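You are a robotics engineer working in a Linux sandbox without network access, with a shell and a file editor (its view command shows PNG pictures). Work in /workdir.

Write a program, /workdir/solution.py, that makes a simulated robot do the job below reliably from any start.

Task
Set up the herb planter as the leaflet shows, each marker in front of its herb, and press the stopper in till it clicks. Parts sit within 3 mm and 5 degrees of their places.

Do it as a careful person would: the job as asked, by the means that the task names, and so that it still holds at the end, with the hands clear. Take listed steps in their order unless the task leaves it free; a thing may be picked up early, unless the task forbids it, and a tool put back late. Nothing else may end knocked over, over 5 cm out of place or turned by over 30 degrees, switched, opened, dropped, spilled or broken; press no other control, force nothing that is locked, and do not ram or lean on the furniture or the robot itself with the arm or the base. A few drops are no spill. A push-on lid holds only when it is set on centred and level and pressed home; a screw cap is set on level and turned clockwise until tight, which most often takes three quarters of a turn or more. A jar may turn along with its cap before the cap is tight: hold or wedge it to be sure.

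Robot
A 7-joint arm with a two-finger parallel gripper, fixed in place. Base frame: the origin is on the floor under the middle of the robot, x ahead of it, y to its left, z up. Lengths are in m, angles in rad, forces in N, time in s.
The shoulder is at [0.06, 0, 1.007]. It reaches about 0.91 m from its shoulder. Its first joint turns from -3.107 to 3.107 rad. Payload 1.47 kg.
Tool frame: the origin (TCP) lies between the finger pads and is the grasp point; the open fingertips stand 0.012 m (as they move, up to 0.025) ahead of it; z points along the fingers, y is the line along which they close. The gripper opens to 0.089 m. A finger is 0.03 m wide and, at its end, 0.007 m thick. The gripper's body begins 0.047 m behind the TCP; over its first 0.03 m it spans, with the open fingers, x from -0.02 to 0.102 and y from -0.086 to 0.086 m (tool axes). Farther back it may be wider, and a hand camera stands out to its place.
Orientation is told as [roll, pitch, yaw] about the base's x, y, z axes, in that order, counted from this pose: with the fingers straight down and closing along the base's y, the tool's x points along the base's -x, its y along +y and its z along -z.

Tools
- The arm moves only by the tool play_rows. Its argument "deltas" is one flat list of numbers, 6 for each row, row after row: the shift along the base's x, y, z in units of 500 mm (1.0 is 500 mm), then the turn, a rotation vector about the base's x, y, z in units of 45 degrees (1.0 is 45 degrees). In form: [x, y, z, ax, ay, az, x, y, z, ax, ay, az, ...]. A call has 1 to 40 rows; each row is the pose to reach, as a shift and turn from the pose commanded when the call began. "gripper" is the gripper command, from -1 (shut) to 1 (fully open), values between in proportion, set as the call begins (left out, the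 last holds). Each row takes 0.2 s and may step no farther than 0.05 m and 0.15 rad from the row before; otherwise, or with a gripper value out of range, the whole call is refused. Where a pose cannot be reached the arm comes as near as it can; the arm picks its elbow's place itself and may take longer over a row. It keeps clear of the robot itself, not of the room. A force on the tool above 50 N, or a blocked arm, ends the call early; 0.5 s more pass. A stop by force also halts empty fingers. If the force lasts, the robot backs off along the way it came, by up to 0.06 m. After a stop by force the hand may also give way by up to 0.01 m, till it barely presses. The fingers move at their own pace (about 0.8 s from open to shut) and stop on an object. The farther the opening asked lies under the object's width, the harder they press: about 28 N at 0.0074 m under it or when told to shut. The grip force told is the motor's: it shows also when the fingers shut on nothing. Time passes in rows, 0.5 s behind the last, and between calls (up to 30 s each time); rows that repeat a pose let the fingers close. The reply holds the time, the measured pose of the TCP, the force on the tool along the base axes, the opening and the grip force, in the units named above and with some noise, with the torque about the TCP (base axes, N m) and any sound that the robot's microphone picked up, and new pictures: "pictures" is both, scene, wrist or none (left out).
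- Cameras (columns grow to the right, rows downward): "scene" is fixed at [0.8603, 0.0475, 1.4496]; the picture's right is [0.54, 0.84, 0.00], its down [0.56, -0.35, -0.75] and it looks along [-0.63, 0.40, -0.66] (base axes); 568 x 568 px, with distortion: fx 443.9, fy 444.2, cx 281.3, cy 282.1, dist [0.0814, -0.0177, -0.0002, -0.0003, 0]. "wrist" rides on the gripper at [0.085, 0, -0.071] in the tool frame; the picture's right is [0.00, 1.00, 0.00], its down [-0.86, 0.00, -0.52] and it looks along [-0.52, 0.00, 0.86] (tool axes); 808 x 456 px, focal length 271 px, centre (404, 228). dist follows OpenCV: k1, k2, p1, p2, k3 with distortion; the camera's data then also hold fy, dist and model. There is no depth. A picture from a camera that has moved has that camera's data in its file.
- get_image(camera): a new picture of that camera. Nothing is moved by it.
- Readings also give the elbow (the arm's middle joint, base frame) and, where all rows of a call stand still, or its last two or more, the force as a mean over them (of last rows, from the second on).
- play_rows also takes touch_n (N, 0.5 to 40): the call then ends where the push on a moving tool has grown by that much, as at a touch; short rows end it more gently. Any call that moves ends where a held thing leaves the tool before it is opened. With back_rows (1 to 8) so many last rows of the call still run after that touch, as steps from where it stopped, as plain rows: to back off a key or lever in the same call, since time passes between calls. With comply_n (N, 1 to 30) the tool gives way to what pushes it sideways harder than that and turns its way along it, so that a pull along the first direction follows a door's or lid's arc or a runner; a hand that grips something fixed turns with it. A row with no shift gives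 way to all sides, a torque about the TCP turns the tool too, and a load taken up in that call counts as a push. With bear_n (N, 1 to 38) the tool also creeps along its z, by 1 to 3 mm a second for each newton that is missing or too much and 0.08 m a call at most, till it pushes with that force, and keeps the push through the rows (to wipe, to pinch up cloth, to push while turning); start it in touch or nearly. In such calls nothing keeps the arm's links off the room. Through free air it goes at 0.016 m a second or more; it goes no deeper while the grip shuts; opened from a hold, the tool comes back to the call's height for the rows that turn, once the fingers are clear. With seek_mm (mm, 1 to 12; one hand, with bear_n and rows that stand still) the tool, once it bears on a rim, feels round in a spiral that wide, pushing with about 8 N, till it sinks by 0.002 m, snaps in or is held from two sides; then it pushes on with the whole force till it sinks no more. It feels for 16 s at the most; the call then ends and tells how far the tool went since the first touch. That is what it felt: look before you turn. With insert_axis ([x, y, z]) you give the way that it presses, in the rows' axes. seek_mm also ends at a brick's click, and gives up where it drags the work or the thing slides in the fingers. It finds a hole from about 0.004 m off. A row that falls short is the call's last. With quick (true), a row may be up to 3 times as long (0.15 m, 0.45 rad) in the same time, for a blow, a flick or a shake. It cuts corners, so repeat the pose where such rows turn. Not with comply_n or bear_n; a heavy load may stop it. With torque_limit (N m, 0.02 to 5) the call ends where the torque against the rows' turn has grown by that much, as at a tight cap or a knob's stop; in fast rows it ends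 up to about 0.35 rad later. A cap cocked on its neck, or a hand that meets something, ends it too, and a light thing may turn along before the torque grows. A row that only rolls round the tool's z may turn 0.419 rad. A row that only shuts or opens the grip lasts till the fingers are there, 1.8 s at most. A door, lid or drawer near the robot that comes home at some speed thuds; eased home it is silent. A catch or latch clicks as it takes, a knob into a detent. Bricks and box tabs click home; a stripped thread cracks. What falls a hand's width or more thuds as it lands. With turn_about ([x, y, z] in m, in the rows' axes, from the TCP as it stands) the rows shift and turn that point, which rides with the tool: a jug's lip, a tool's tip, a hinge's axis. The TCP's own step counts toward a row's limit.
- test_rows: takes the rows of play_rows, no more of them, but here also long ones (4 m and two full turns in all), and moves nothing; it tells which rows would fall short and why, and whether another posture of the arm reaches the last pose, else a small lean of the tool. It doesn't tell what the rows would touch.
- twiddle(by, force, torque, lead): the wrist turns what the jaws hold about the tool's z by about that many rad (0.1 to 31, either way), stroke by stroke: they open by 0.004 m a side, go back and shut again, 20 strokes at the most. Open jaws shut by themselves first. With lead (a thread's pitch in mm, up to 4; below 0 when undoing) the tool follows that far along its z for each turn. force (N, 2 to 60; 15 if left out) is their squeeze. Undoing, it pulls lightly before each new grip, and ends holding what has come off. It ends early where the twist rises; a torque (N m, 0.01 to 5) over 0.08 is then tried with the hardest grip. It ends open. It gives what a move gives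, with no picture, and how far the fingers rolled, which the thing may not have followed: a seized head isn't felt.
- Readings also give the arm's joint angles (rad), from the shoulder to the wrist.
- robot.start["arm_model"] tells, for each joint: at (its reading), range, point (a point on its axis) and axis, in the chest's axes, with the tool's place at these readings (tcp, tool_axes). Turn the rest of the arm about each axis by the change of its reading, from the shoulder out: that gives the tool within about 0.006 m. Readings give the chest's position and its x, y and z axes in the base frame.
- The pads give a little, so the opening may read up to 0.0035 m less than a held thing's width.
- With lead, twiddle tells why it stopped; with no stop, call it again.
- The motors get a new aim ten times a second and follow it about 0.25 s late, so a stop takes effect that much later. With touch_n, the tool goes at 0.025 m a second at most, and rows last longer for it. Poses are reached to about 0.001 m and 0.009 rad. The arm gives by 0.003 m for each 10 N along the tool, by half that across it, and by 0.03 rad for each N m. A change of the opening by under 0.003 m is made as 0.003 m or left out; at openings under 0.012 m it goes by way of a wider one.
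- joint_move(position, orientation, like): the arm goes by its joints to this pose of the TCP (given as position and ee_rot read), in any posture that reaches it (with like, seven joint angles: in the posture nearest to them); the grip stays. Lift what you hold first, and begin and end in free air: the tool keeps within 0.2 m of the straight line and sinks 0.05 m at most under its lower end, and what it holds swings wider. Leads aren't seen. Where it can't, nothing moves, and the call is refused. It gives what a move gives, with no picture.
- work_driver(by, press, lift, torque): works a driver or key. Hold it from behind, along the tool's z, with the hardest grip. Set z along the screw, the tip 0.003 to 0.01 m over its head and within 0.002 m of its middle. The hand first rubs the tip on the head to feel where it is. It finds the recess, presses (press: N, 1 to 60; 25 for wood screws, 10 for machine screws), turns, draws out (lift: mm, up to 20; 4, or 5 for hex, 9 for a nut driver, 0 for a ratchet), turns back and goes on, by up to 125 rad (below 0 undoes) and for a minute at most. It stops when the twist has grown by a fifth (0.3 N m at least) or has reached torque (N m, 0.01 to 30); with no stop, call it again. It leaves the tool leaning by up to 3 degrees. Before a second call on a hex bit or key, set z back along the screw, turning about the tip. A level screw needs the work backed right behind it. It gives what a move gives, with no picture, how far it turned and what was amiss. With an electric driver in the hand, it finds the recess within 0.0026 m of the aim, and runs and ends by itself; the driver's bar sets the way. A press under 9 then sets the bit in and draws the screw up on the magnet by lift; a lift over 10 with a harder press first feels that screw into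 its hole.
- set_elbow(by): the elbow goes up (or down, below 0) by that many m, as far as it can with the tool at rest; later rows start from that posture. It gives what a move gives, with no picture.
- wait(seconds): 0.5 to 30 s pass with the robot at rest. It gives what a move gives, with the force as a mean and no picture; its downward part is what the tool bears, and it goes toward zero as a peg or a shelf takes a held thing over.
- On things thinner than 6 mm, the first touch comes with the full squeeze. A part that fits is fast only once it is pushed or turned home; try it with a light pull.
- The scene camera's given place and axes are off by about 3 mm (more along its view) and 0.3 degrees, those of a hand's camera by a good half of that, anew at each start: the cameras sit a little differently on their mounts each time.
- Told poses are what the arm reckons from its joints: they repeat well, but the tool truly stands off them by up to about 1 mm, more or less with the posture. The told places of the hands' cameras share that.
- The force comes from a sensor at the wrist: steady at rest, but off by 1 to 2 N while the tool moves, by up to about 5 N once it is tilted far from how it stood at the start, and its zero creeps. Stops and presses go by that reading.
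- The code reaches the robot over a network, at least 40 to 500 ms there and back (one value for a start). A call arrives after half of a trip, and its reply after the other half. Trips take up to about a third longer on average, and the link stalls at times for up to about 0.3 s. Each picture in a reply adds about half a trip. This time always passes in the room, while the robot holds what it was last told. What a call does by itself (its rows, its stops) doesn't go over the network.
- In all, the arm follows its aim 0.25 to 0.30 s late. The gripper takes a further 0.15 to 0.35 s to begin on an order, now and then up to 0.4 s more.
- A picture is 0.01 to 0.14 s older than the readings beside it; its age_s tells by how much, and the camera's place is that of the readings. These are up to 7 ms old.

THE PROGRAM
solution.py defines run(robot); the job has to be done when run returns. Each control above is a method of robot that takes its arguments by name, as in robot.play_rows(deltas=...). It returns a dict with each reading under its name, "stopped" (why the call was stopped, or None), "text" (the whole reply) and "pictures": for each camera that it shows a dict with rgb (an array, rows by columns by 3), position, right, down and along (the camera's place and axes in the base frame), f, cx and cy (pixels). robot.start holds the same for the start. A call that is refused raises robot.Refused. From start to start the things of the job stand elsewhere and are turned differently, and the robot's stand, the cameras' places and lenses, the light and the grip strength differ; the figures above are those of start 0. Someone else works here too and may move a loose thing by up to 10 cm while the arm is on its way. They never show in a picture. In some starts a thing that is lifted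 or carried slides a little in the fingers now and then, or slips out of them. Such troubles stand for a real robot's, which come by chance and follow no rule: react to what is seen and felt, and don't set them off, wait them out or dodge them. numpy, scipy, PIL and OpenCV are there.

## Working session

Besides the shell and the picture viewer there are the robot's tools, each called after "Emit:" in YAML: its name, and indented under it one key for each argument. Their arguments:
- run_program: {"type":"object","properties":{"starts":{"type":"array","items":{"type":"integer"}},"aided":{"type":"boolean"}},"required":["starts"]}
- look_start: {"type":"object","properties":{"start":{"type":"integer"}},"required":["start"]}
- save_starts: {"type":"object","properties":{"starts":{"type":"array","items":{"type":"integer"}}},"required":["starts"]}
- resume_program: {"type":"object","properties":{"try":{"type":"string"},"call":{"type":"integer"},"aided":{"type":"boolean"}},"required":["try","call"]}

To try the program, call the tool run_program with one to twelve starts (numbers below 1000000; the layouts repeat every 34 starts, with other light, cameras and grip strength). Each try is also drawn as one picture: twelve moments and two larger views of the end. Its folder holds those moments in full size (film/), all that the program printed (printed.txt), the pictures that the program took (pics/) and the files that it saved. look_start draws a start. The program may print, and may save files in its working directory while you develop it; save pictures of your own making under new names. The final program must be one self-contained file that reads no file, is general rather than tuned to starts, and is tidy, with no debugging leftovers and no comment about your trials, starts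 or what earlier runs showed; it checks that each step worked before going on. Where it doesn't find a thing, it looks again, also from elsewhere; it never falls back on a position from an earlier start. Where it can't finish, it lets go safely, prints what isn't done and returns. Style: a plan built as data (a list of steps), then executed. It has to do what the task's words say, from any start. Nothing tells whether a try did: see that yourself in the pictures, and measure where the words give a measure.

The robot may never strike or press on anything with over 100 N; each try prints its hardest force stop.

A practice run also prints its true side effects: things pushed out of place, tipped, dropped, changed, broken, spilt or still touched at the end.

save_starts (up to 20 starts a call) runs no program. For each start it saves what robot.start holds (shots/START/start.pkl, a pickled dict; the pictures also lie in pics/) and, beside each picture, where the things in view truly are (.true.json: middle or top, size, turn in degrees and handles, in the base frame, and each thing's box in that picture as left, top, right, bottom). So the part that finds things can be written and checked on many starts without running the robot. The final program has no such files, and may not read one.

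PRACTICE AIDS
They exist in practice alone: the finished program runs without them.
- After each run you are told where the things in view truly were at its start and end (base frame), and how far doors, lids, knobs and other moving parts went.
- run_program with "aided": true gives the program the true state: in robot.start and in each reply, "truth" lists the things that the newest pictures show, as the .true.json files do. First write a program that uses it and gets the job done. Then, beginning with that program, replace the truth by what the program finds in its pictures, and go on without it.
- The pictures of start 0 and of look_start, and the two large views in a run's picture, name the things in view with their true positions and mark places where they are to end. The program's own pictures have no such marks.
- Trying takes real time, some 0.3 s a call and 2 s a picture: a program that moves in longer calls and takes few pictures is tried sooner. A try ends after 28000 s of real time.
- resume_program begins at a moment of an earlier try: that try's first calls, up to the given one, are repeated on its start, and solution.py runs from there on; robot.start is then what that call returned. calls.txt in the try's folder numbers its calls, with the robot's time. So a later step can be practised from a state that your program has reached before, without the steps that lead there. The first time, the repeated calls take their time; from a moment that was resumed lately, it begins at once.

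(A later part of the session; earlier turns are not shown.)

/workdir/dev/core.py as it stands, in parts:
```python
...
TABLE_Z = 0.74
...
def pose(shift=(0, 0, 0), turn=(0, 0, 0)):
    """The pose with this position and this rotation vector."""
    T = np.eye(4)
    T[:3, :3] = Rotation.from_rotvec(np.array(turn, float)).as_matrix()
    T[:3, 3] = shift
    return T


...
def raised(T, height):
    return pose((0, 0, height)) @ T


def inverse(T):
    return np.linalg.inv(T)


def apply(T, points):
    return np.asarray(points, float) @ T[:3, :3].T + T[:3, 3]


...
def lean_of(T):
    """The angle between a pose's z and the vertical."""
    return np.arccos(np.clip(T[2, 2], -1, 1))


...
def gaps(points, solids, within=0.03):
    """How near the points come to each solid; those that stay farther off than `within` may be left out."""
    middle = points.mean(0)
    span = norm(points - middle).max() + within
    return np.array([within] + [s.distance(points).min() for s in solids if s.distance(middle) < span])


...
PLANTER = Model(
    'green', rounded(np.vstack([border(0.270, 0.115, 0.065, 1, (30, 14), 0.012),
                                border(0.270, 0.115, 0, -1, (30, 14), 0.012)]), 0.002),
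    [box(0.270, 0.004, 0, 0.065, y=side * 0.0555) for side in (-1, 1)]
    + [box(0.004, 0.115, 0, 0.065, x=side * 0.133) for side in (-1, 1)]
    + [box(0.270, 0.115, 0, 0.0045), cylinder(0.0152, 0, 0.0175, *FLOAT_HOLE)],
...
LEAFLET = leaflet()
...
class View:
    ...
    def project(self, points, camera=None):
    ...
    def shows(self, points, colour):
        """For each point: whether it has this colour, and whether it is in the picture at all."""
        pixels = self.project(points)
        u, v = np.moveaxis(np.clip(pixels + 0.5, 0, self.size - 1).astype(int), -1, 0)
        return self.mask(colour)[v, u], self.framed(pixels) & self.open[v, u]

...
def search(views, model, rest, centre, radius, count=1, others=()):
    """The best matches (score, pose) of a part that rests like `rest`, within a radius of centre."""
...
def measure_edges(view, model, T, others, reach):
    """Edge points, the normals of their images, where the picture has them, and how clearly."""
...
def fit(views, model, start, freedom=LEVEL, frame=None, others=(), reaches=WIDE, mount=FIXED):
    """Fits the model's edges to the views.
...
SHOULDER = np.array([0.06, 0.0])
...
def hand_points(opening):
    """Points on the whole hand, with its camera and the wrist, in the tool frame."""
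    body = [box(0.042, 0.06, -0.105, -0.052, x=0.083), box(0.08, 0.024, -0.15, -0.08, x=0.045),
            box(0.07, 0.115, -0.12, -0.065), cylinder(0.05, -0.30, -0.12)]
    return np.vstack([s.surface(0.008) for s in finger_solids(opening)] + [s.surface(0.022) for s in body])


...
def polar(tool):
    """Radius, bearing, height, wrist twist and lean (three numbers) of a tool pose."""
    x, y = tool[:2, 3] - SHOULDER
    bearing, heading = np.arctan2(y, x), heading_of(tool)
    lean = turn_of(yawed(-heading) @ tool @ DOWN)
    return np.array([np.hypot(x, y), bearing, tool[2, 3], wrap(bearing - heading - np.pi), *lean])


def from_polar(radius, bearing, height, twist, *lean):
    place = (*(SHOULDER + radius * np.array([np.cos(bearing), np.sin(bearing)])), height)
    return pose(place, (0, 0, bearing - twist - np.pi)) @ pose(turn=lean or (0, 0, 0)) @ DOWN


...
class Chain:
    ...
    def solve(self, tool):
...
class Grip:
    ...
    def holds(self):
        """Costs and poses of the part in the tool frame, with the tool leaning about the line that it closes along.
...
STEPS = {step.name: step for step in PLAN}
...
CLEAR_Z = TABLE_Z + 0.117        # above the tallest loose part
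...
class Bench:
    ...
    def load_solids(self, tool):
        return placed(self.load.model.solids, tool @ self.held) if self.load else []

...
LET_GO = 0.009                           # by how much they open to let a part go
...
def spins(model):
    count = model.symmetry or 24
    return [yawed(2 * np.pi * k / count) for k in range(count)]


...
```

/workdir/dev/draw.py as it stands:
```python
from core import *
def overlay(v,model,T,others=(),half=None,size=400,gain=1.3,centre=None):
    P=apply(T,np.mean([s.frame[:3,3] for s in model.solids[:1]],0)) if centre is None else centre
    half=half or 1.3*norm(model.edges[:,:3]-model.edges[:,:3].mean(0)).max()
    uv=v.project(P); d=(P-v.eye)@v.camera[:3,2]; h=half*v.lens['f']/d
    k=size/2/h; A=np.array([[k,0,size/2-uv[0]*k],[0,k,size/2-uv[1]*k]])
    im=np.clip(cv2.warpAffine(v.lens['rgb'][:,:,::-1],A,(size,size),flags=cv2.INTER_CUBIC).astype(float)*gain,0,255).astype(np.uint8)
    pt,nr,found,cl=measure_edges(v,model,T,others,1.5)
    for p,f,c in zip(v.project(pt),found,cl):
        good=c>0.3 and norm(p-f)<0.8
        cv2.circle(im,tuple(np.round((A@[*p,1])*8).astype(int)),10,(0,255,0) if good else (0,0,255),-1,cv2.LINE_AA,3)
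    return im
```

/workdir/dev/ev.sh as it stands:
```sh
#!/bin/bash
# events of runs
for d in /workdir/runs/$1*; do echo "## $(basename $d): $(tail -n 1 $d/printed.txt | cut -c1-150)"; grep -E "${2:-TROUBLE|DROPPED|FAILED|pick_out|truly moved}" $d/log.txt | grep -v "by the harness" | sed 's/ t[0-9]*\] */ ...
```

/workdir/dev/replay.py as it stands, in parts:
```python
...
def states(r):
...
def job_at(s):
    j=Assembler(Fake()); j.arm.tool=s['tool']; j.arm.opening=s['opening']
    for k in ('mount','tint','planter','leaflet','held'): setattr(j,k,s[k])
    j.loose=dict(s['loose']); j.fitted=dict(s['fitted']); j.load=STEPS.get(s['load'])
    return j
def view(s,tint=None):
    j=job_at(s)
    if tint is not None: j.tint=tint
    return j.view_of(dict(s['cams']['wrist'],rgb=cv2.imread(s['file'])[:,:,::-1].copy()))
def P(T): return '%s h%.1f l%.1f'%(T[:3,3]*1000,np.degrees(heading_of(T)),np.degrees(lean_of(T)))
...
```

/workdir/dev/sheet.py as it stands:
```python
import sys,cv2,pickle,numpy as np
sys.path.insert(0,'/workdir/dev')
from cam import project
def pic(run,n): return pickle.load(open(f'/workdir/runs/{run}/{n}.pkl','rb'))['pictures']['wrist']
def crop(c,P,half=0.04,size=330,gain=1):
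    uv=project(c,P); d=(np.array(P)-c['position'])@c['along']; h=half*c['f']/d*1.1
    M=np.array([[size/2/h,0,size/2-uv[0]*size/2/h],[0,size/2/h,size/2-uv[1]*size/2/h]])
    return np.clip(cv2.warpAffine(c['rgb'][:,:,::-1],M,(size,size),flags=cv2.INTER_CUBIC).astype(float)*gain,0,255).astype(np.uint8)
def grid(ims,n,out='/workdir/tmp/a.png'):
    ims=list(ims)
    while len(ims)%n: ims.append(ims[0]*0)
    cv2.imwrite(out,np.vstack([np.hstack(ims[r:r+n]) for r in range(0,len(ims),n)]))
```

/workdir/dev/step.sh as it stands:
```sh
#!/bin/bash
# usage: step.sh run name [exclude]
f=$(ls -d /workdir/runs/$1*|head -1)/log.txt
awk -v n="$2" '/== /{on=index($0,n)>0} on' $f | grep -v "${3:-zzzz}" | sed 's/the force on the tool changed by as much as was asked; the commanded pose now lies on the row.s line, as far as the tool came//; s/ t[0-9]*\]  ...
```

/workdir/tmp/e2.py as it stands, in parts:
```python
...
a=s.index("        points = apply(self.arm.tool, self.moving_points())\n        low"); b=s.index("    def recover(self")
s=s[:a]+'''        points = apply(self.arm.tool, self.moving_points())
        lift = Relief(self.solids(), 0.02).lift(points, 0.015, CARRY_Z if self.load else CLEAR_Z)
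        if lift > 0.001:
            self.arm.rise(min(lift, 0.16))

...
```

```bash
cd /workdir && grep -v "search" runs/021_start152/log.txt | sed 's/the force on the tool changed by as much as was asked//; s/ t[0-9]*\] */] /; s/ \+/ /g; s/ l0.0 / /' | awk '/orient_planter/{on=1} /fit planter/{on=1} on' | cut -c1-175 | head -48
```

```text
[c24 p12] fit planter 1 q0.96 n75 [ 509.9 -356.4 740. ] h41.5 d [3.9 0. 0. ] r[0. 0. 0.1] TRUE d[ 0.1 0.4 -0.5] yaw 41.0 tilt 0
[c24 p12] fit planter 1 q0.99 n75 [ 509.8 -356.5 740. ] h41.5 d [3.8 0. 0. ] r[0. 0. 0.1] TRUE d[ 0.2 0.5 -0.5] yaw 41.0 tilt 0
[c24 p12] orient_planter [ 509.8 -356.5 740. ] h41.5 5.9s
[c24 p12] == float
[c24 p12] choose_grasp ('float', 0.006, 0.026, '[ 235.9 -372.5 828.8] h-0.0 l0.0', [0.41, -1.13, 0.83, 2.01, 0.0, -0.0, 0.0], '[-0. 0. 88.8] r[ 0. 180. 0.]') 1.5s
[c25 p12] set_opening (0.026000000000000002, 0.0259) 2.8s
[c26 p12] travel ('[ 235.9 -372.5 882.1] h-0.0 l0.0', ([-1.26, -0.08, 0.13, 2.39, 0.01, 0.83, 2.0], 1.3029)) 2.9s
[c27 p13] fit float 1 q0.97 n76 [ 237.1 -373.9 740. ] h0.0 d [ 1.3 -1.4 0. ] r[0. 0. 0.] TRUE d[-0.1 0.9 -0.5] yaw -129.0 tilt 0
[c27 p13] fit float 1 q0.96 n76 [ 237.1 -373.9 740. ] h0.0 d [ 1.3 -1.4 0. ] r[0. 0. 0.] TRUE d[-0.1 0.9 -0.5] yaw -129.0 tilt 0
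[c29 p13] lower ('15.7', 4, '[ 237.1 -374. 866.4] h0.1 l0.2', [0.0, 0.2, -0.1]) 1.9s
[c30 p14] fit float 1 q0.99 n76 [ 237.5 -373.8 740. ] h-0.1 d [0.3 0.2 0. ] r[ 0. 0. -0.2] TRUE d[-0.5 0.8 -0.5] yaw -129.0 tilt 0
[c30 p14] fit float 1 q1.00 n76 [ 237.5 -373.8 740. ] h-0.1 d [0.3 0.2 0. ] r[ 0. 0. -0.2] TRUE d[-0.5 0.8 -0.5] yaw -129.0 tilt 0
[c32 p14] lower ('38.0', 4, '[ 237.3 -373.7 827.9] h-0.4 l0.1', [-0.1, 0.2, -0.2]) 2.1s
[c33 p14] set_opening (0, 0.0061) 1.4s
[c34 p15] fit float 1 q1.00 n54 [ 237.2 -373.9 740. ] h-0.1 d [-0.3 -0.1 -0. ] r[0. 0. 0.] TRUE d[-0.2 0.9 0.5] yaw -129.0 tilt 0
[c37 p15] travel ('[ 569.5 -263.8 945.5] h-138.8 l0.1', ([-1.13, 0.49, 0.82, 1.62, -0.38, 1.2, -0.95], 1.2491)) 21.9s
[c38 p16] fit float 1 q0.98 n54 [ 568.6 -263.5 856.7] h-138.6 l0.3 d [-0. -0. -0.] r[-0. 0. 0.] TRUE d[ 0.2 1.5 -0.2] yaw 92.0 tilt 0
[c38 p16] fit planter 1 q0.59 n47 [ 509.1 -357.1 740. ] h41.5 d [-1. 0.1 0. ] r[ 0. 0. -0.] TRUE d[ 0.9 1.1 -0.5] yaw 41.0 tilt 0
[c38 p16] fit planter 1 q0.62 n47 [ 506.3 -359.4 740. ] h41.4 d [-4.7 0.1 0. ] r[ 0. 0. -0.1] TRUE d[ 3.7 3.4 -0.5] yaw 41.0 tilt 0
[c38 p16] fit planter 1 q0.62 n47 [ 506.3 -359.5 740. ] h41.4 d [-0.5 4.6 0. ] r[ 0. 0. -1.8] TRUE d[ 3.7 3.5 -0.5] yaw 41.0 tilt 0
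[c38 p16] fit planter 1 q0.48 n58 [ 549.6 -321.3 740. ] h41.4 d [-0.1 -1.1 0. ] r[ 0. 0. -3.7] TRUE d[-39.6 -34.7 -0.5] yaw 41.0 tilt 0
[c40 p17] fit float 1 q0.97 n34 [ 566. -267.1 761.8] h-138.6 d [-0. 0. -0.] r[0. 0. 0.] TRUE d[-0. 1.1 -0.3] yaw 92.0 tilt 0
[c40 p17] fit planter 1 q0.57 n32 [ 505.7 -360.2 740. ] h41.5 d [-0.9 -0.2 0. ] r[0. 0. 0.1] TRUE d[ 4.3 4.2 -0.5] yaw 41.0 tilt 0
[c40 p17] fit planter 1 q0.57 n32 [ 505.8 -360.2 740. ] h41.5 d [-0.9 -0.2 0. ] r[0. 0. 0.] TRUE d[ 4.2 4.2 -0.5] yaw 41.0 tilt 0
[c40 p17] fit planter 1 q0.33 n41 [ 601. -271.4 740. ] h41.5 d [-0.1 -2.6 0. ] r[ 0. 0. -1.7] TRUE d[-91. -84.6 -0.5] yaw 41.0 tilt 0
[c40 p17] fit planter 1 q0.33 n41 [ 575.6 -293.8 740. ] h41.5 d [ 0. -0.5 0. ] r[0. 0. 1.9] TRUE d[-65.6 -62.2 -0.5] yaw 41.0 tilt 0
[c42 p18] fit float 1 q1.00 n32 [ 565. -266.9 761.4] h-138.6 d [ 0. 0. -0.] r[ 0. -0. 0.] TRUE d[-0. 0.9 0.1] yaw 92.0 tilt 0
[c42 p18] fit planter 1 q0.60 n32 [ 504.9 -359.7 740. ] h41.0 d [-0.3 0.9 0. ] r[ 0. 0. -0.5] TRUE d[ 5.1 3.7 -0.5] yaw 41.0 tilt 0
[c42 p18] fit planter 1 q0.56 n32 [ 504.9 -359.7 740. ] h41.0 d [-0.3 0.9 0. ] r[ 0. 0. -0.4] TRUE d[ 5.1 3.7 -0.5] yaw 41.0 tilt 0
[c42 p18] fit planter 1 q0.32 n39 [ 600.2 -271.8 740. ] h41.5 d [-0.1 -2.1 0. ] r[ 0. 0. -1.7] TRUE d[-90.2 -84.2 -0.5] yaw 41.0 tilt 0
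[c42 p18] fit planter 1 q0.44 n43 [ 535.9 -333. 740. ] h41.2 d [0.4 4.3 0. ] r[ 0. 0. -5.6] TRUE d[-25.9 -23. -0.5] yaw 41.0 tilt 0
[c42 p18] line_up [-0.3 -0.6 16.9] r[-0. -0. 0.4] 12.3s
[c43 p18] stop: stopped in row 4: [] F [0.1, 0.0, 0.4] w 0.0061 [ 565.6 -267. 847.3] h-138.9 l0.2
[c43 p18] lower ('18.9', 5, '[ 565.6 -267. 847.3] h-138.9 l0.2', [0.1, 0.0, 0.4]) 3.3s
[c46 p19] fit float 1 q1.00 n38 [ 564.6 -267.9 761.8] h-138.6 d [ 0.1 -0. 0. ] r[-0. -0. 0.] TRUE d[ 0.4 0.9 -0.3] yaw 92.0 tilt 0
[c46 p19] fit planter 1 q0.60 n32 [ 506.1 -359.6 740. ] h41.3 d [ 1. -0.7 0. ] r[0. 0. 0.3] TRUE d[ 3.9 3.6 -0.5] yaw 41.0 tilt 0
[c46 p19] fit planter 1 q0.59 n32 [ 505.8 -359.8 740. ] h41.3 d [ 0.6 -0.6 0. ] r[0. 0. 0.3] TRUE d[ 4.2 3.8 -0.5] yaw 41.0 tilt 0
[c46 p19] fit planter 1 q0.49 n39 [ 599.5 -277.2 740. ] h41.5 d [-0.1 2. 0. ] r[0. 0. 2.3] TRUE d[-89.5 -78.8 -0.5] yaw 41.0 tilt 0
[c46 p19] fit planter 1 q0.24 n38 [ 575.1 -300.6 740. ] h39.7 d [0.1 2.8 0. ] r[ 0. 0. -1.3] TRUE d[-65.1 -55.4 -0.5] yaw 41.0 tilt 0
[c48 p20] fit float 1 q1.00 n32 [ 566.1 -267. 761.3] h-138.6 d [ 0.1 -0. 0. ] r[-0. -0. 0.] TRUE d[-0.2 1. 0.2] yaw 92.0 tilt 1
[c48 p20] fit planter 1 q0.59 n32 [ 506.1 -359.4 740. ] h41.4 d [0.1 0.1 0. ] r[0. 0. 0.1] TRUE d[ 3.9 3.4 -0.5] yaw 41.0 tilt 0
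[c48 p20] fit planter 1 q0.54 n32 [ 505.8 -359.2 740. ] h41.3 d [0.1 0.4 0. ] r[ 0. 0. -0.1] TRUE d[ 4.2 3.2 -0.5] yaw 41.0 tilt 0
[c48 p20] fit planter 1 q0.49 n39 [ 600.2 -276.4 740. ] h41.4 d [-0.1 2.9 0. ] r[0. 0. 1.9] TRUE d[-90.2 -79.6 -0.5] yaw 41.0 tilt 0
[c48 p20] fit planter 1 q0.32 n40 [ 575.2 -293.7 740. ] h41.5 d [ 0. -0.2 0. ] r[0. 0. 1.9] TRUE d[-65.2 -62.3 -0.5] yaw 41.0 tilt 0
[c48 p20] line_up [-0.3 0.4 16.8] r[-0. 0. -0.] 10.3s
[c49 p20] stop: stopped in row 4: [] F [-0.2, 0.1, 0.3] w 0.0061 [ 566.7 -267.1 847.3] h-138.9 l0.2
[c49 p20] lower ('18.8', 5, '[ 566.7 -267.1 847.3] h-138.9 l0.2', [-0.2, 0.1, 0.3]) 3.0s
[c52 p21] fit float 1 q1.00 n38 [ 565.1 -267.9 760.9] h-138.6 d [0.1 0. 0. ] r[ 0. -0. 0.] TRUE d[-0.1 0.9 -0.4] yaw 91.0 tilt 1
```

```bash
cd /workdir && W=200 dev/step.sh 021_start166 "rosemary marker" "search\|fit \|set_opening" | head -50
```

```text
[c377 p125] == rosemary marker
[c377 p125] choose_grasp ('rosemary marker', None) 4.1s
[c377 p125] bare_places [[352.0, 381.0, 740.0], [272.0, 497.0, 740.0], [520.0, 139.0, 740.0]] 0.3s
[c377 p125] choose_grasp ('rosemary marker', 0.04, 0.06, '[796.2 -55.7 784. ] h-71.3 l42.0', [0.74, -0.08, 0.78, -1.97, -0.0, -0.73, -0.0], '[ -0. -25.3 40. ] r[-102.8 102.8 39.5]') 3.1s
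[c379 p125] travel ('[796.2 -55.7 887.9] h-71.3 l42.0', ([0.33, 1.0, -0.42, 1.01, -0.42, 1.05, -1.59], 1.126)) 3.0s
[c382 p126] lower ('64.4', 4, '[798.8 -57.6 823.6] h-77.4 l42.0', [-1.4, 0.1, -2.1]) 2.2s
[c385 p127] lower ('38.2', 4, '[800.4 -57. 785.1] h-79.9 l41.9', [-1.3, -0.1, -1.9]) 1.8s
[c388 p128] bare_places [[352.0, 381.0, 740.0], [272.0, 497.0, 740.0], [520.0, 139.0, 740.0]] 0.4s
[c389 p128] truly slid rosemary marker [-2.4 -0.4 -0.1] tilt 90 w 0.04
[c390 p128] travel ('[345. 340.6 885.5] h-98.7 l48.1', ([0.4, -0.16, 0.36, 2.62, 1.71, 0.52, -2.16], 1.3041)) 10.6s
[c393 p129] stop: stopped in row 23: the force on the tool changed by as much as was asked [] F [-1.4, 1.3, -1.3] w 0.04 [345.7 340.5 769.9] h-98.7 l48.2
[c393 p129] lower ('120.0', 3, '[345.7 340.5 769.9] h-98.7 l48.2', [-1.4, 1.3, -1.3]) 6.1s
[c395 p129] TROUBLE the rosemary marker needs another grip ['persist', 'complete', 'place']
[c396 p129] == rosemary marker
[c396 p129] choose_grasp ('rosemary marker', None) 0.2s
[c396 p129] bare_places [[352.0, 381.0, 740.0], [272.0, 497.0, 740.0], [520.0, 139.0, 740.0]] 0.6s
[c396 p129] choose_grasp ('rosemary marker', 0.04, 0.06, '[345.5 341.8 768.8] h-98.8 l48.0', [0.45, 0.87, 0.77, -0.54, -0.0, 0.84, -0.0], '[ -0. -25.3 40. ] r[-102.8 102.8 39.5]') 0.9s
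[c398 p129] travel ('[345.5 341.8 882.7] h-98.8 l48.0', ([0.41, -0.15, 0.37, 2.62, 1.71, 0.51, -2.16], 1.3042)) 1.0s
[c401 p130] lower ('98.6', 4, '[344.4 342.7 784.3] h-98.8 l48.2', [-1.0, 1.6, -1.8]) 2.9s
[c404 p131] lower ('15.3', 4, '[344.8 341.8 768.6] h-98.2 l48.2', [-0.8, 1.4, -1.7]) 0.9s
[c407 p132] bare_places [[352.0, 381.0, 740.0], [272.0, 497.0, 740.0], [520.0, 139.0, 740.0]] 0.4s
[c408 p132] travel ('[345.3 341.5 885.8] h-98.3 l48.2', ([0.41, -0.16, 0.36, 2.62, 1.7, 0.52, -2.15], 1.3038)) 2.3s
[c411 p133] stop: stopped in row 23: the force on the tool changed by as much as was asked [] F [-1.0, 1.5, -1.6] w 0.04 [346.2 341.8 768.7] h-98.3 l48.2
[c411 p133] lower ('120.0', 3, '[346.2 341.8 768.7] h-98.3 l48.2', [-1.0, 1.5, -1.6]) 5.5s
[c413 p133] TROUBLE the rosemary marker needs another grip ['persist', 'complete', 'place']
[c414 p133] == rosemary marker
[c414 p133] choose_grasp ('rosemary marker', None) 0.4s
[c414 p133] bare_places [[352.0, 381.0, 740.0], [272.0, 497.0, 740.0], [520.0, 139.0, 740.0]] 0.5s
[c414 p133] choose_grasp ('rosemary marker', 0.04, 0.06, '[345.5 341.8 768.8] h-98.8 l48.0', [0.45, 0.87, 0.77, -0.54, -0.0, 0.84, -0.0], '[ -0. -25.3 40. ] r[-102.8 102.8 39.5]') 0.7s
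[c416 p133] travel ('[345.5 341.8 882.7] h-98.8 l48.0', ([0.41, -0.15, 0.36, 2.62, 1.72, 0.52, -2.18], 1.304)) 0.9s
[c419 p134] lower ('98.2', 4, '[345.7 342.3 785.7] h-98.8 l47.8', [-1.2, 1.6, -1.7]) 3.3s
[c422 p135] lower ('16.1', 4, '[346. 341.9 769.2] h-98.8 l48.2', [-1.2, 1.7, -1.7]) 1.3s
[c425 p136] bare_places [[352.0, 381.0, 740.0], [272.0, 497.0, 740.0], [520.0, 139.0, 740.0]] 0.6s
[c426 p136] travel ('[345.2 341. 886.2] h-98.6 l48.3', ([0.41, -0.16, 0.36, 2.62, 1.7, 0.53, -2.16], 1.304)) 4.0s
[c429 p137] stop: stopped in row 23: the force on the tool changed by as much as was asked [] F [-1.0, 1.7, -1.7] w 0.04 [346.3 341.9 769.2] h-98.9 l48.2
[c429 p137] lower ('120.0', 3, '[346.3 341.9 769.2] h-98.9 l48.2', [-1.0, 1.7, -1.7]) 6.9s
[c431 p137] TROUBLE the rosemary marker needs another grip ['persist', 'complete', 'place']
[c432 p137] == rosemary marker
[c432 p137] choose_grasp ('rosemary marker', None) 0.3s
[c432 p137] bare_places [[352.0, 381.0, 740.0], [272.0, 497.0, 740.0], [520.0, 139.0, 740.0]] 0.5s
[c432 p137] choose_grasp ('rosemary marker', 0.04, 0.06, '[345.5 341.8 768.8] h-98.8 l48.0', [0.45, 0.87, 0.77, -0.54, -0.0, 0.84, -0.0], '[ -0. -25.3 40. ] r[-102.8 102.8 39.5]') 0.8s
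[c434 p137] travel ('[345.5 341.8 882.7] h-98.8 l48.0', ([0.41, -0.14, 0.36, 2.62, 1.73, 0.52, -2.18], 1.304)) 1.2s
[c437 p138] lower ('98.0', 4, '[344.7 344. 784.8] h-98.8 l47.8', [-1.0, 1.5, -1.6]) 3.6s
[c440 p139] lower ('15.9', 4, '[345.8 342.3 769. ] h-98.9 l47.8', [-1.1, 1.6, -1.8]) 1.4s
[c443 p140] bare_places [[352.0, 381.0, 740.0], [272.0, 497.0, 740.0], [520.0, 139.0, 740.0]] 0.6s
[c444 p140] travel ('[345.5 341.3 886.1] h-98.0 l47.8', ([0.4, -0.15, 0.35, 2.62, 1.69, 0.53, -2.16], 1.304)) 4.4s
[c447 p141] stop: stopped in row 23: the force on the tool changed by as much as was asked [] F [-1.1, 1.7, -1.1] w 0.04 [345.8 342. 769.1] h-98.1 l48.0
[c447 p141] lower ('120.0', 3, '[345.8 342. 769.1] h-98.1 l48.0', [-1.1, 1.7, -1.1]) 7.5s
[c449 p141] TROUBLE the rosemary marker needs another grip ['persist', 'complete', 'place']
[c450 p141] == rosemary marker
```

```bash
cd /workdir && cat > tmp/t2.py <<'EOF'
from replay import *
S=states('021_start166'); j=job_at(S[125]); st=STEPS['rosemary marker']
print(P(j.planter), P(j.leaflet), polar(j.planter@pose(st.seat))[:2], polar(j.loose[st.name])[:2])
solids=j.solids([st.name])
for g in st.grips:
  for c,held in g.holds():
    if abs(lean_of(held)-np.pi)>0.6: continue
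    o=[]
    for kind,parts,op in (('seat',[raised(j.planter@pose(st.seat),0.002)@s for s in spins(st.model)],g.width+LET_GO),('pick',[j.loose[st.name]@s for s in spins(st.model)],g.width+0.01)):
      for part in parts:
        tool=part@inverse(held); pts=apply(tool,hand_points(round(op,3)))
        js=j.arm.chain.solve(tool); jl=j.arm.chain.solve(raised(tool,max(CLEAR_Z-part[2,3],0.02)))
        o.append('%s room%5.1f j4 %4s %4s tw%4.1f'%(kind,gaps(pts,solids).min()*1000,None if js is None else '%.2f'%js[3],None if jl is None else '%.2f'%jl[3],polar(tool)[3]))
    t=np.degrees(np.pi-lean_of(held))*np.sign(inverse(held)[:2,2].sum())
    if t>=-1: print(g.width,'%3.0f'%t,' | '.join(o))
S=states('021_start152')
ims=[]
for k in (16,17):
    v=view(S[k]); print(S[k]['file'])
    im=cv2.imread(S[k]['file'])
    j=job_at(S[k]); T=job_at(S[13]).planter
    pt,n,f,w=measure_edges(v,PLANTER,T,j.solids(['planter'])+j.load_solids(j.arm.tool),4)
    for p,q,ww in zip(v.project(pt),f,w):
        cv2.circle(im,tuple(np.round(p).astype(int).tolist()),1,(0,0,255),-1); cv2.circle(im,tuple(np.round(q).astype(int).tolist()),1,(255,0,0) if ww>0.5 else (255,255,0),-1)
    ims.append(im)
cv2.imwrite('tmp/a.png',np.vstack(ims))
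EOF
dev/py tmp/t2.py
```

```text
[672.62 272.23 740.09] h134.8 l0.0 [217.95 242.85 740.  ] h134.8 l0.0 [0.75 0.32] [ 0.75 -0.11]
0.04  30 seat room  6.7 j4 None None tw-0.5 | seat room -5.9 j4 1.42 1.39 tw 2.7 | pick room 13.0 j4 None None tw 1.1 | pick room 11.2 j4 0.88 0.77 tw-2.0
0.04  24 seat room  6.8 j4 None None tw-0.5 | seat room -2.0 j4 1.30 1.26 tw 2.7 | pick room 12.7 j4 None None tw 1.1 | pick room 11.1 j4 0.80 0.61 tw-2.0
0.04  18 seat room  6.9 j4 None None tw-0.5 | seat room  2.3 j4 1.15 1.08 tw 2.7 | pick room 12.2 j4 None None tw 1.1 | pick room 11.0 j4 0.67 None tw-2.0
0.04  12 seat room  7.0 j4 None None tw-0.5 | seat room  6.3 j4 0.93 0.82 tw 2.7 | pick room 11.6 j4 None None tw 1.1 | pick room 10.8 j4 None None tw-2.0
0.04   6 seat room  7.1 j4 None None tw-0.5 | seat room  7.1 j4 None None tw 2.7 | pick room 10.8 j4 None None tw 1.1 | pick room 10.6 j4 None None tw-2.0
0.04   0 seat room  7.1 j4 None None tw-0.5 | seat room  7.1 j4 None None tw 2.7 | pick room 10.4 j4 None None tw 1.1 | pick room 10.4 j4 None None tw-2.0
0.007  30 seat room -1.3 j4 None None tw 1.1 | seat room -0.4 j4 0.94 0.87 tw-2.0 | pick room  5.9 j4 1.40 1.38 tw 2.7 | pick room 28.6 j4 None None tw-0.4
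0.007  24 seat room -3.9 j4 None None tw 1.1 | seat room -3.2 j4 0.85 0.74 tw-2.0 | pick room 16.6 j4 1.30 1.25 tw 2.7 | pick room 29.0 j4 None None tw-0.4
0.007  18 seat room -4.2 j4 None None tw 1.1 | seat room -4.2 j4 0.71 0.44 tw-2.0 | pick room 28.0 j4 1.15 1.06 tw 2.7 | pick room 29.6 j4 None None tw-0.4
0.007  12 seat room -5.1 j4 None None tw 1.1 | seat room -5.1 j4 None None tw-2.0 | pick room 30.0 j4 0.94 0.78 tw 2.7 | pick room 30.0 j4 None None tw-0.4
0.007   6 seat room -5.9 j4 None None tw 1.1 | seat room -6.1 j4 None None tw-2.0 | pick room 30.0 j4 0.48 None tw 2.7 | pick room 30.0 j4 None None tw-0.4
0.007   0 seat room -6.4 j4 None None tw 1.1 | seat room -6.4 j4 None None tw-2.0 | pick room 30.0 j4 None None tw 2.7 | pick room 30.0 j4 None None tw-0.4
/workdir/runs/021_start152/pics/051_wrist.png
/workdir/runs/021_start152/pics/053_wrist.png
```

View /workdir/tmp/a.png

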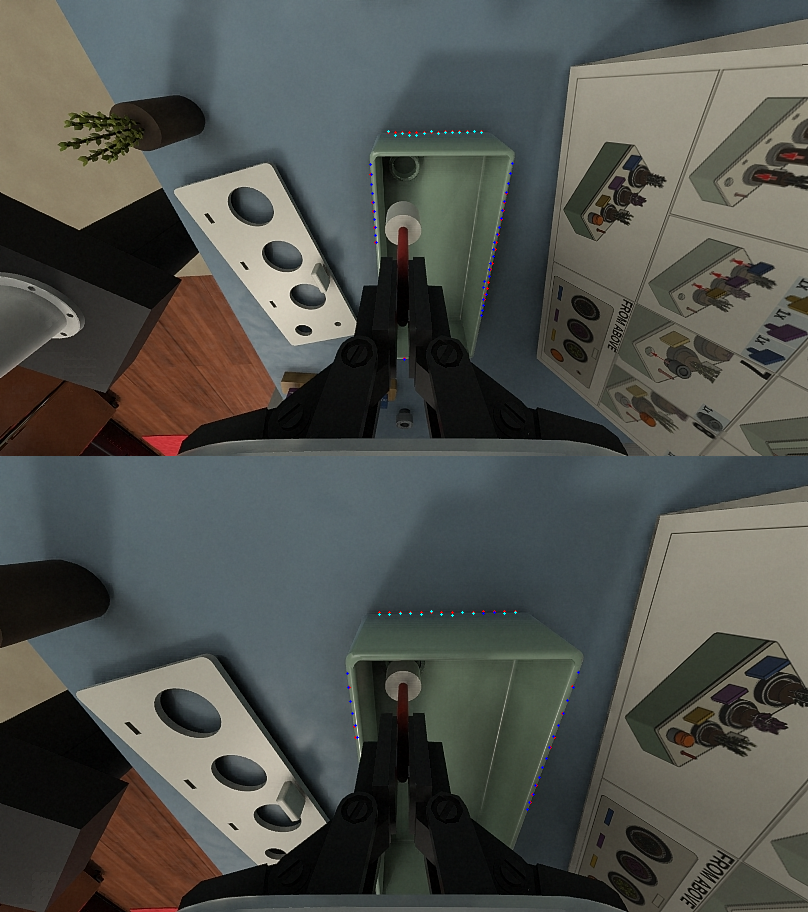

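```bash
cd /workdir && grep -h "leaflet" runs/021*/log.txt | sed 's/ \+/ /g' | cut -c1-170; cat > tmp/t3.py <<'EOF'
from replay import *
S=states('021_start166')
ims=[cv2.resize(cv2.imread(S[k]['file']),None,fx=0.6,fy=0.6,interpolation=cv2.INTER_AREA) for k in range(2,8)]
cv2.imwrite('tmp/a.png',np.vstack([np.hstack(ims[i:i+2]) for i in (0,2,4)]))
EOF
dev/py tmp/t3.py
```

```text
[c14 p7 t30] search leaflet 6 ['0.83 [580.2 630.4 740. ] h-25.0 l0.0'] 12.0s
[c14 p7 t30] fit leaflet 6 q0.65 n98 [581. 633.4 740. ] h-27.6 l0.0 d [-0.6 3. 0. ] r[ 0. 0. -2.6] 
[c14 p7 t27] search leaflet 6 ['0.83 [551.8 594.1 740. ] h-53.3 l0.0'] 8.0s
[c14 p7 t27] fit leaflet 6 q0.63 n113 [547.8 598.6 740. ] h-55.1 l0.0 d [-6. -0.6 0. ] r[ 0. 0. -1.7] 
[c14 p7 t27] search leaflet 6 ['0.88 [551.8 543.1 740. ] h-50.0 l0.0'] 8.2s
[c14 p7 t27] fit leaflet 6 q0.65 n119 [548.8 553. 740. ] h-52.6 l0.0 d [-9.5 4.1 0. ] r[ 0. 0. -2.6] 
[c14 p7 t32] search leaflet 6 ['0.93 [ 589.6 -477.8 740. ] h-128.3 l0.0'] 11.6s
[c14 p7 t32] fit leaflet 6 q0.61 n134 [ 597.6 -480.6 740. ] h-128.7 l0.0 d [-2.8 8.1 0. ] r[ 0. 0. -0.4] 
[c14 p7 t30] search leaflet 6 ['0.92 [669.6 22.8 740. ] h-75.0 l0.0'] 8.1s
[c14 p7 t30] fit leaflet 6 q0.40 n147 [674.8 15.9 740. ] h-74.2 l0.0 d [8. 3.3 0. ] r[0. 0. 0.8] TRUE d[91.2 26.1 0.5] yaw -74.0 tilt 0
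[c14 p7 t28] search leaflet 6 ['0.64 [214.4 242.2 740. ] h133.3 l0.0'] 8.1s
[c14 p7 t28] fit leaflet 6 q0.43 n161 [218. 242.8 740. ] h134.8 l0.0 d [-2. -3. 0.] r[0. 0. 1.5] 
```

View /workdir/tmp/a.png

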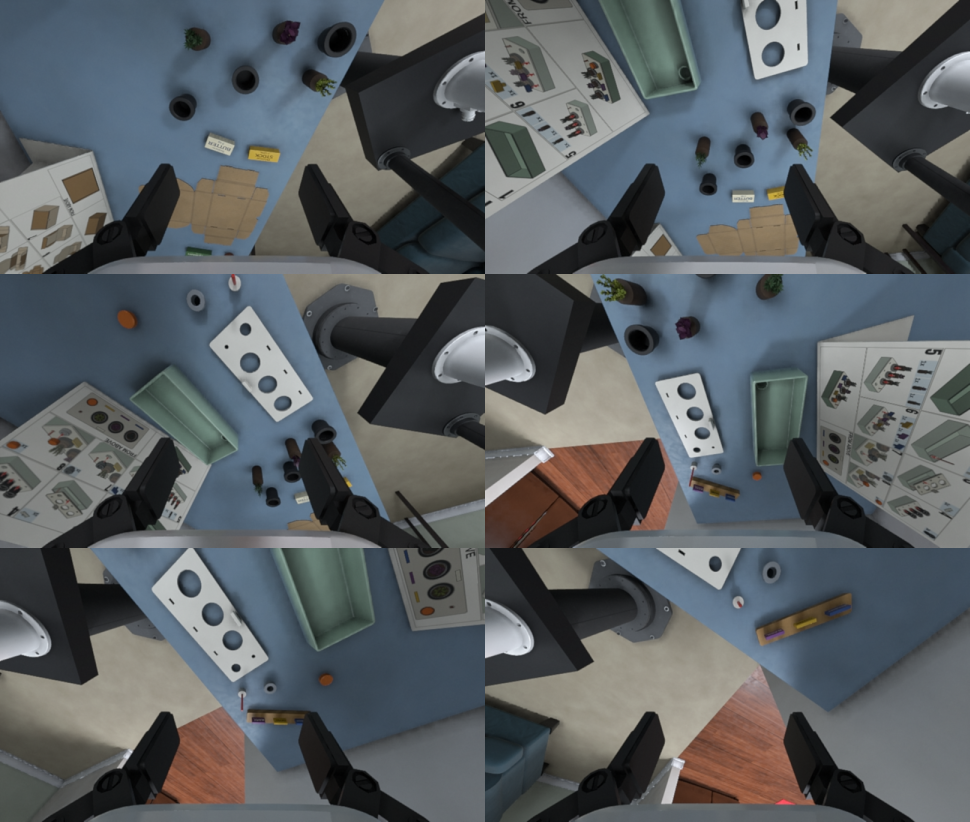

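```bash
cd /workdir && cat > tmp/t4.py <<'EOF'
from replay import *
ims=[]
for r in sorted(glob.glob('runs/021*')):
    S=states(r); j=job_at(S[9]); V=[view(S[k],j.tint) for k in range(2,8)]
    for v in V: v.camera=v.told
    rad,b=polar(j.planter)[:2]; c=from_polar(rad+0.22,b,TABLE_Z,0)[:3,3]
    m=search(V,LEAFLET,pose((0,0,TABLE_Z)),c,0.28,3,[])
    print(r,['%.2f %s'%(s,P(T)) for s,T in m])
    if '166' in r or '162' in r:
        f=fit(V,LEAFLET,m[0][1],(0.03,0.03,0,0,0,0.1),reaches=(12,8,5,3)); print(f.quality,P(f.pose))
        for k in (3,5):
            im=cv2.imread(S[k]['file'])
            for T,col in ((m[0][1],(0,0,255)),(f.pose,(255,0,0))):
                for p in V[k-2].project(apply(T,LEAFLET.outline[:,:3])): cv2.circle(im,tuple(np.clip(p,-9,9999).astype(int).tolist()),2,col,-1)
            ims.append(cv2.resize(im,None,fx=0.6,fy=0.6,interpolation=cv2.INTER_AREA))
cv2.imwrite('tmp/a.png',np.vstack([np.hstack(ims[i:i+2]) for i in (0,2)]))
EOF
dev/py tmp/t4.py
```

```text
runs/021_start138 ['0.83 [583.97 626.39 740.  ] h-26.7 l0.0', '0.52 [538.97 657.89 740.  ] h-26.7 l0.0', '0.49 [502.56 680.62 740.  ] h-28.3 l0.0']
runs/021_start142 ['0.83 [550.18 593.56 740.  ] h-53.3 l0.0', '0.49 [586.18 544.06 740.  ] h-51.7 l0.0', '0.49 [491.42 679.45 740.  ] h-58.3 l0.0']
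runs/021_start144 ['0.89 [545.54 550.51 740.  ] h-53.3 l0.0', '0.60 [599.54 487.51 740.  ] h-53.3 l0.0', '0.54 [617.84 460.15 740.  ] h-50.0 l0.0']
runs/021_start152 ['0.93 [ 590.12 -480.52  740.  ] h-128.3 l0.0', '0.58 [ 567.32 -516.87  740.  ] h-126.7 l0.0', '0.54 [ 535.82 -552.87  740.  ] h-128.3 l0.0']
runs/021_start162 ['0.94 [669.47  20.06 740.  ] h-75.0 l0.0', '0.61 [692.07 -56.89 740.  ] h-73.3 l0.0', '0.58 [705.73 -93.33 740.  ] h-71.7 l0.0']
0.41496598639455784 [674.8   15.91 740.  ] h-74.2 l0.0
runs/021_start166 ['0.56 [783.75 347.65 740.  ] h-36.7 l0.0', '0.46 [702.75 406.15 740.  ] h-36.7 l0.0', '0.41 [883.12 275.37 740.  ] h-35.0 l0.0']
0.4107142857142857 [779.02 348.21 740.  ] h-37.1 l0.0
```

View /workdir/tmp/a.png

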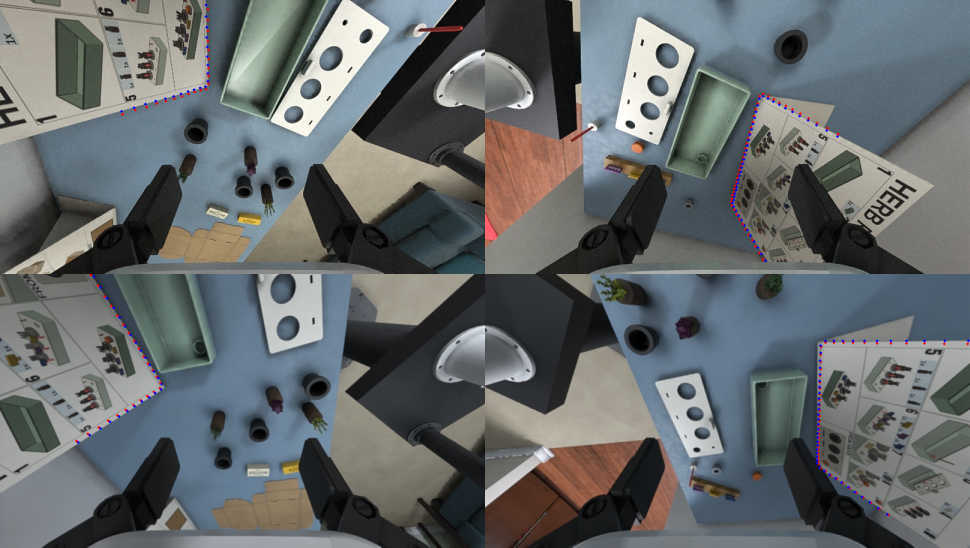

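```bash
cd /workdir && cat > tmp/t5.py <<'EOF'
from replay import *
ims=[]
for r in sorted(glob.glob('runs/021*')+glob.glob('runs/019*')):
    S=states(r); n=8 if '021' in r else 6
    j=job_at(S[n+1]); V=[view(S[k],j.tint) for k in range(2,n)]
    rad,b=polar(j.planter)[:2]
    t=np.arange(-0.9,0.9,0.01); X,Y=np.meshgrid(t[::-1]+0.3,t[::-1],indexing='ij'); X,Y=X[:140],Y[:140]
    F=pose((*SHOULDER,TABLE_Z),(0,0,b)); pl=apply(F,np.stack([X,Y,0*X],-1))
    bare=np.any([np.all(v.shows(pl,'table'),0) for v in V],0).astype(np.uint8)
    op=cv2.morphologyEx(bare,cv2.MORPH_OPEN,np.ones((5,5)))
    im=np.dstack([bare*90+op*90]*3).astype(np.uint8); im=cv2.resize(im,None,fx=2,fy=2,interpolation=0)
    for T in list(j.loose.values())+[j.planter,F]:
        p=apply(inverse(F),T[:3,3]); cv2.circle(im,(int((0.89-p[1])*200),int((1.19-p[0])*200)),3,(0,0,255),-1)
    cv2.putText(im,r[-3:],(5,15),0,0.5,(0,255,255)); ims.append(im[:250])
cv2.imwrite('tmp/a.png',np.vstack([np.hstack(ims[i:i+3]) for i in (0,3,6,9)]))
EOF
dev/py tmp/t5.py
```

```text
(no output)
```

View /workdir/tmp/a.png

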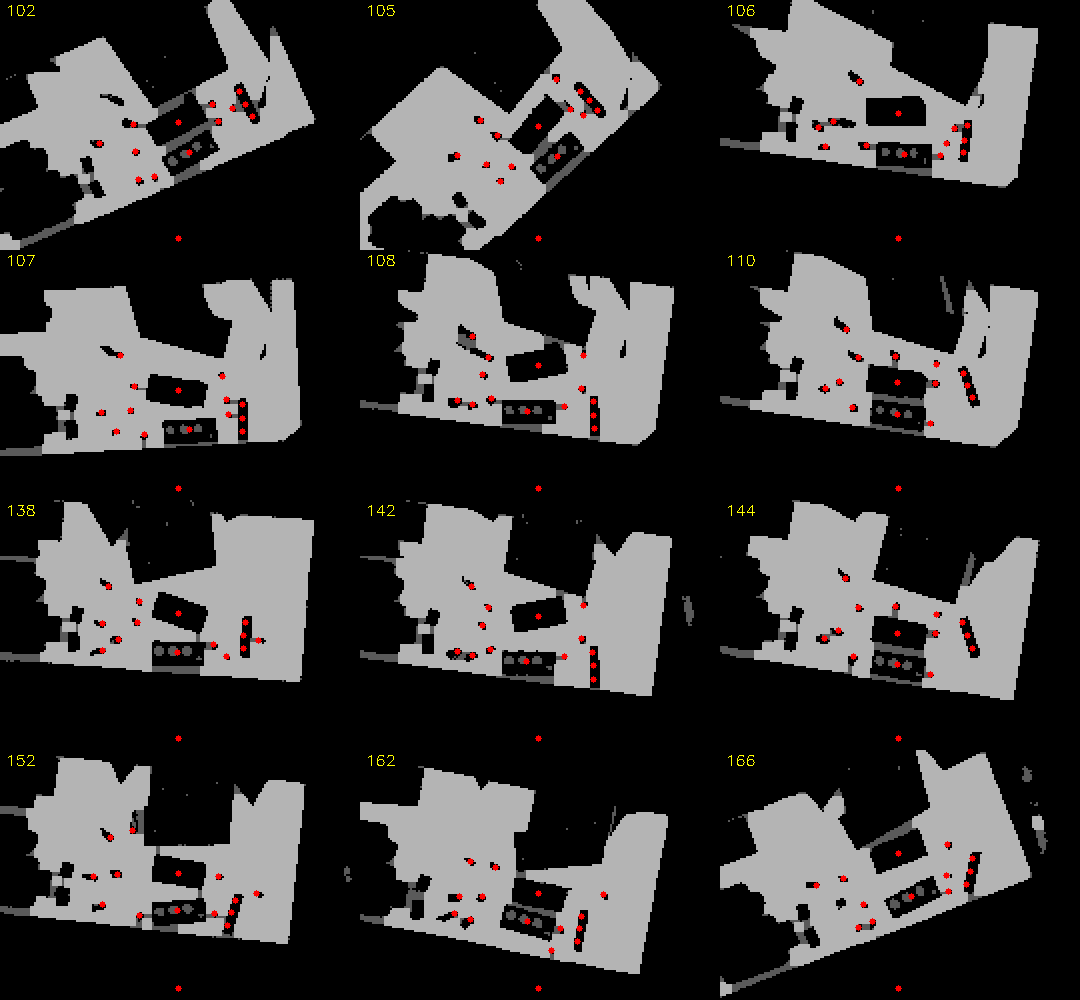

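```bash
cd /workdir && grep -E "search .* (6|12) " runs/021_start166/log.txt | sed 's/ \+/ /g; s/ l0.0//; s/ 740. //' | cut -c1-110 | head -24; for r in 138 142 144 162; do grep -cE "search .* 6 " runs/021_start$r/log.txt; done; dev/ev.sh 021_start1[346] "TROUBLE|truly moved|SLID" | grep -v "another grip" | head -30
```

```text
[c14 p7 t28] search planter 6 ['0.89 [675. 271. 740.] h135.0'] 2.7s
[c14 p7 t28] search leaflet 6 ['0.64 [214.4 242.2] h133.3'] 8.1s
[c14 p7 t28] search float 6 ['0.56 [604.1 -36.1] h-0.0'] 4.6s
[c14 p7 t28] search deck 6 ['0.97 [505.8 123.] h-39.6'] 21.8s
[c14 p7 t28] search rosemary cup 6 ['0.67 [364.5 580.] h-0.0'] 0.9s
[c14 p7 t28] search rosemary cup 6 ['0.58 [312. 250. 740.] h-0.0'] 0.9s
[c14 p7 t28] search rosemary cup 6 ['0.20 [237. 217. 740.] h-0.0'] 0.9s
[c14 p7 t28] search rosemary seedling 6 ['0.76 [450. 469.8] h-0.0'] 0.5s
[c14 p7 t28] search basil seedling 6 ['0.39 [369.4 327.2] h-0.0'] 0.5s
[c14 p7 t28] search thyme seedling 6 ['0.31 [255. 302.9] h-0.0'] 0.5s
[c14 p7 t28] search rosemary marker 6 ['0.38 [804.4 -79.6 744. ] h18.8'] 2.5s
[c14 p7 t28] search basil marker 6 ['0.36 [ 673.1 -106.8 744. ] h26.2'] 2.4s
[c14 p7 t28] search thyme marker 6 ['0.63 [737.8 -96.5 744. ] h11.2'] 2.8s
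[c14 p7 t28] search filler neck 6 ['0.67 [672. 2.1] h-0.0'] 2.3s
[c14 p7 t28] search stopper 6 ['0.61 [814.5 61.8] h-0.0'] 0.3s
[c28 p13 t78] search rosemary cup 6 ['0.59 [342. 428.5] h-0.0'] 0.4s
15
15
15
15
## 021_start138: The herb planter is set up.
[c143 p50] TROUBLE the planter is not where it was ['insert', 'line_up', 'watch']
[c146 p51] SLID rosemary seedling [ 0. -0. -6.6] r[-0. -0. 0.]
[c225 p76] SLID basil marker [ 0. -0. -3.8] r[-0. -0. 0.]
[c286 p96] SLID stopper [-0. 0. -0.8] r[-0. -0. -0.]
## 021_start142: The herb planter is set up.
[c48 p19] truly moved planter deck [ 50. -75. 0.] tilt 0 yaw -37.0
## 021_start144: The herb planter is set up.
[c58 p23] SLID deck [ 0.1 0. -3.3] r[ 0. -0. 0.]
[c196 p66] SLID rosemary marker [-0. -0. -2.6] r[-0. -0. 0.]
## 021_start162: The herb planter is set up.
## 021_start166: Not done: rosemary marker, basil marker, thyme marker, filler neck, stopper
[c57 p24] TROUBLE the planter is not where it was ['insert', 'line_up', 'watch']
[c77 p30] TROUBLE the planter is not where it was ['insert', 'line_up', 'watch']
[c89 p34] TROUBLE the planter is not where it was ['insert', 'line_up', 'watch']
[c115 p42] SLID deck [ 0.1 0. -7. ] r[ 0. -0.1 -0. ]
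[c163 p57] TROUBLE a move was stopped:  14: the held thing left the tool ['travel', 'follow', 'check']
[c269 p90] TROUBLE a move was stopped:  4: the held thing left the tool ['move', 'follow', 'check']
[c281 p94] TROUBLE the thyme seedling is not in its seat ['run', 'persist', 'complete']
[c336 p116] TROUBLE the fingers missed the thyme seedling ['complete', 'pick', 'grip']
[c346 p118] TROUBLE the fingers missed the thyme seedling ['complete', 'pick', 'grip']
[c356 p120] TROUBLE the fingers missed the thyme seedling ['complete', 'pick', 'grip']
[c371 p123] SLID thyme seedling [-3.8 -0.1 -0.2] r[-0. 3.7 -0. ]
```

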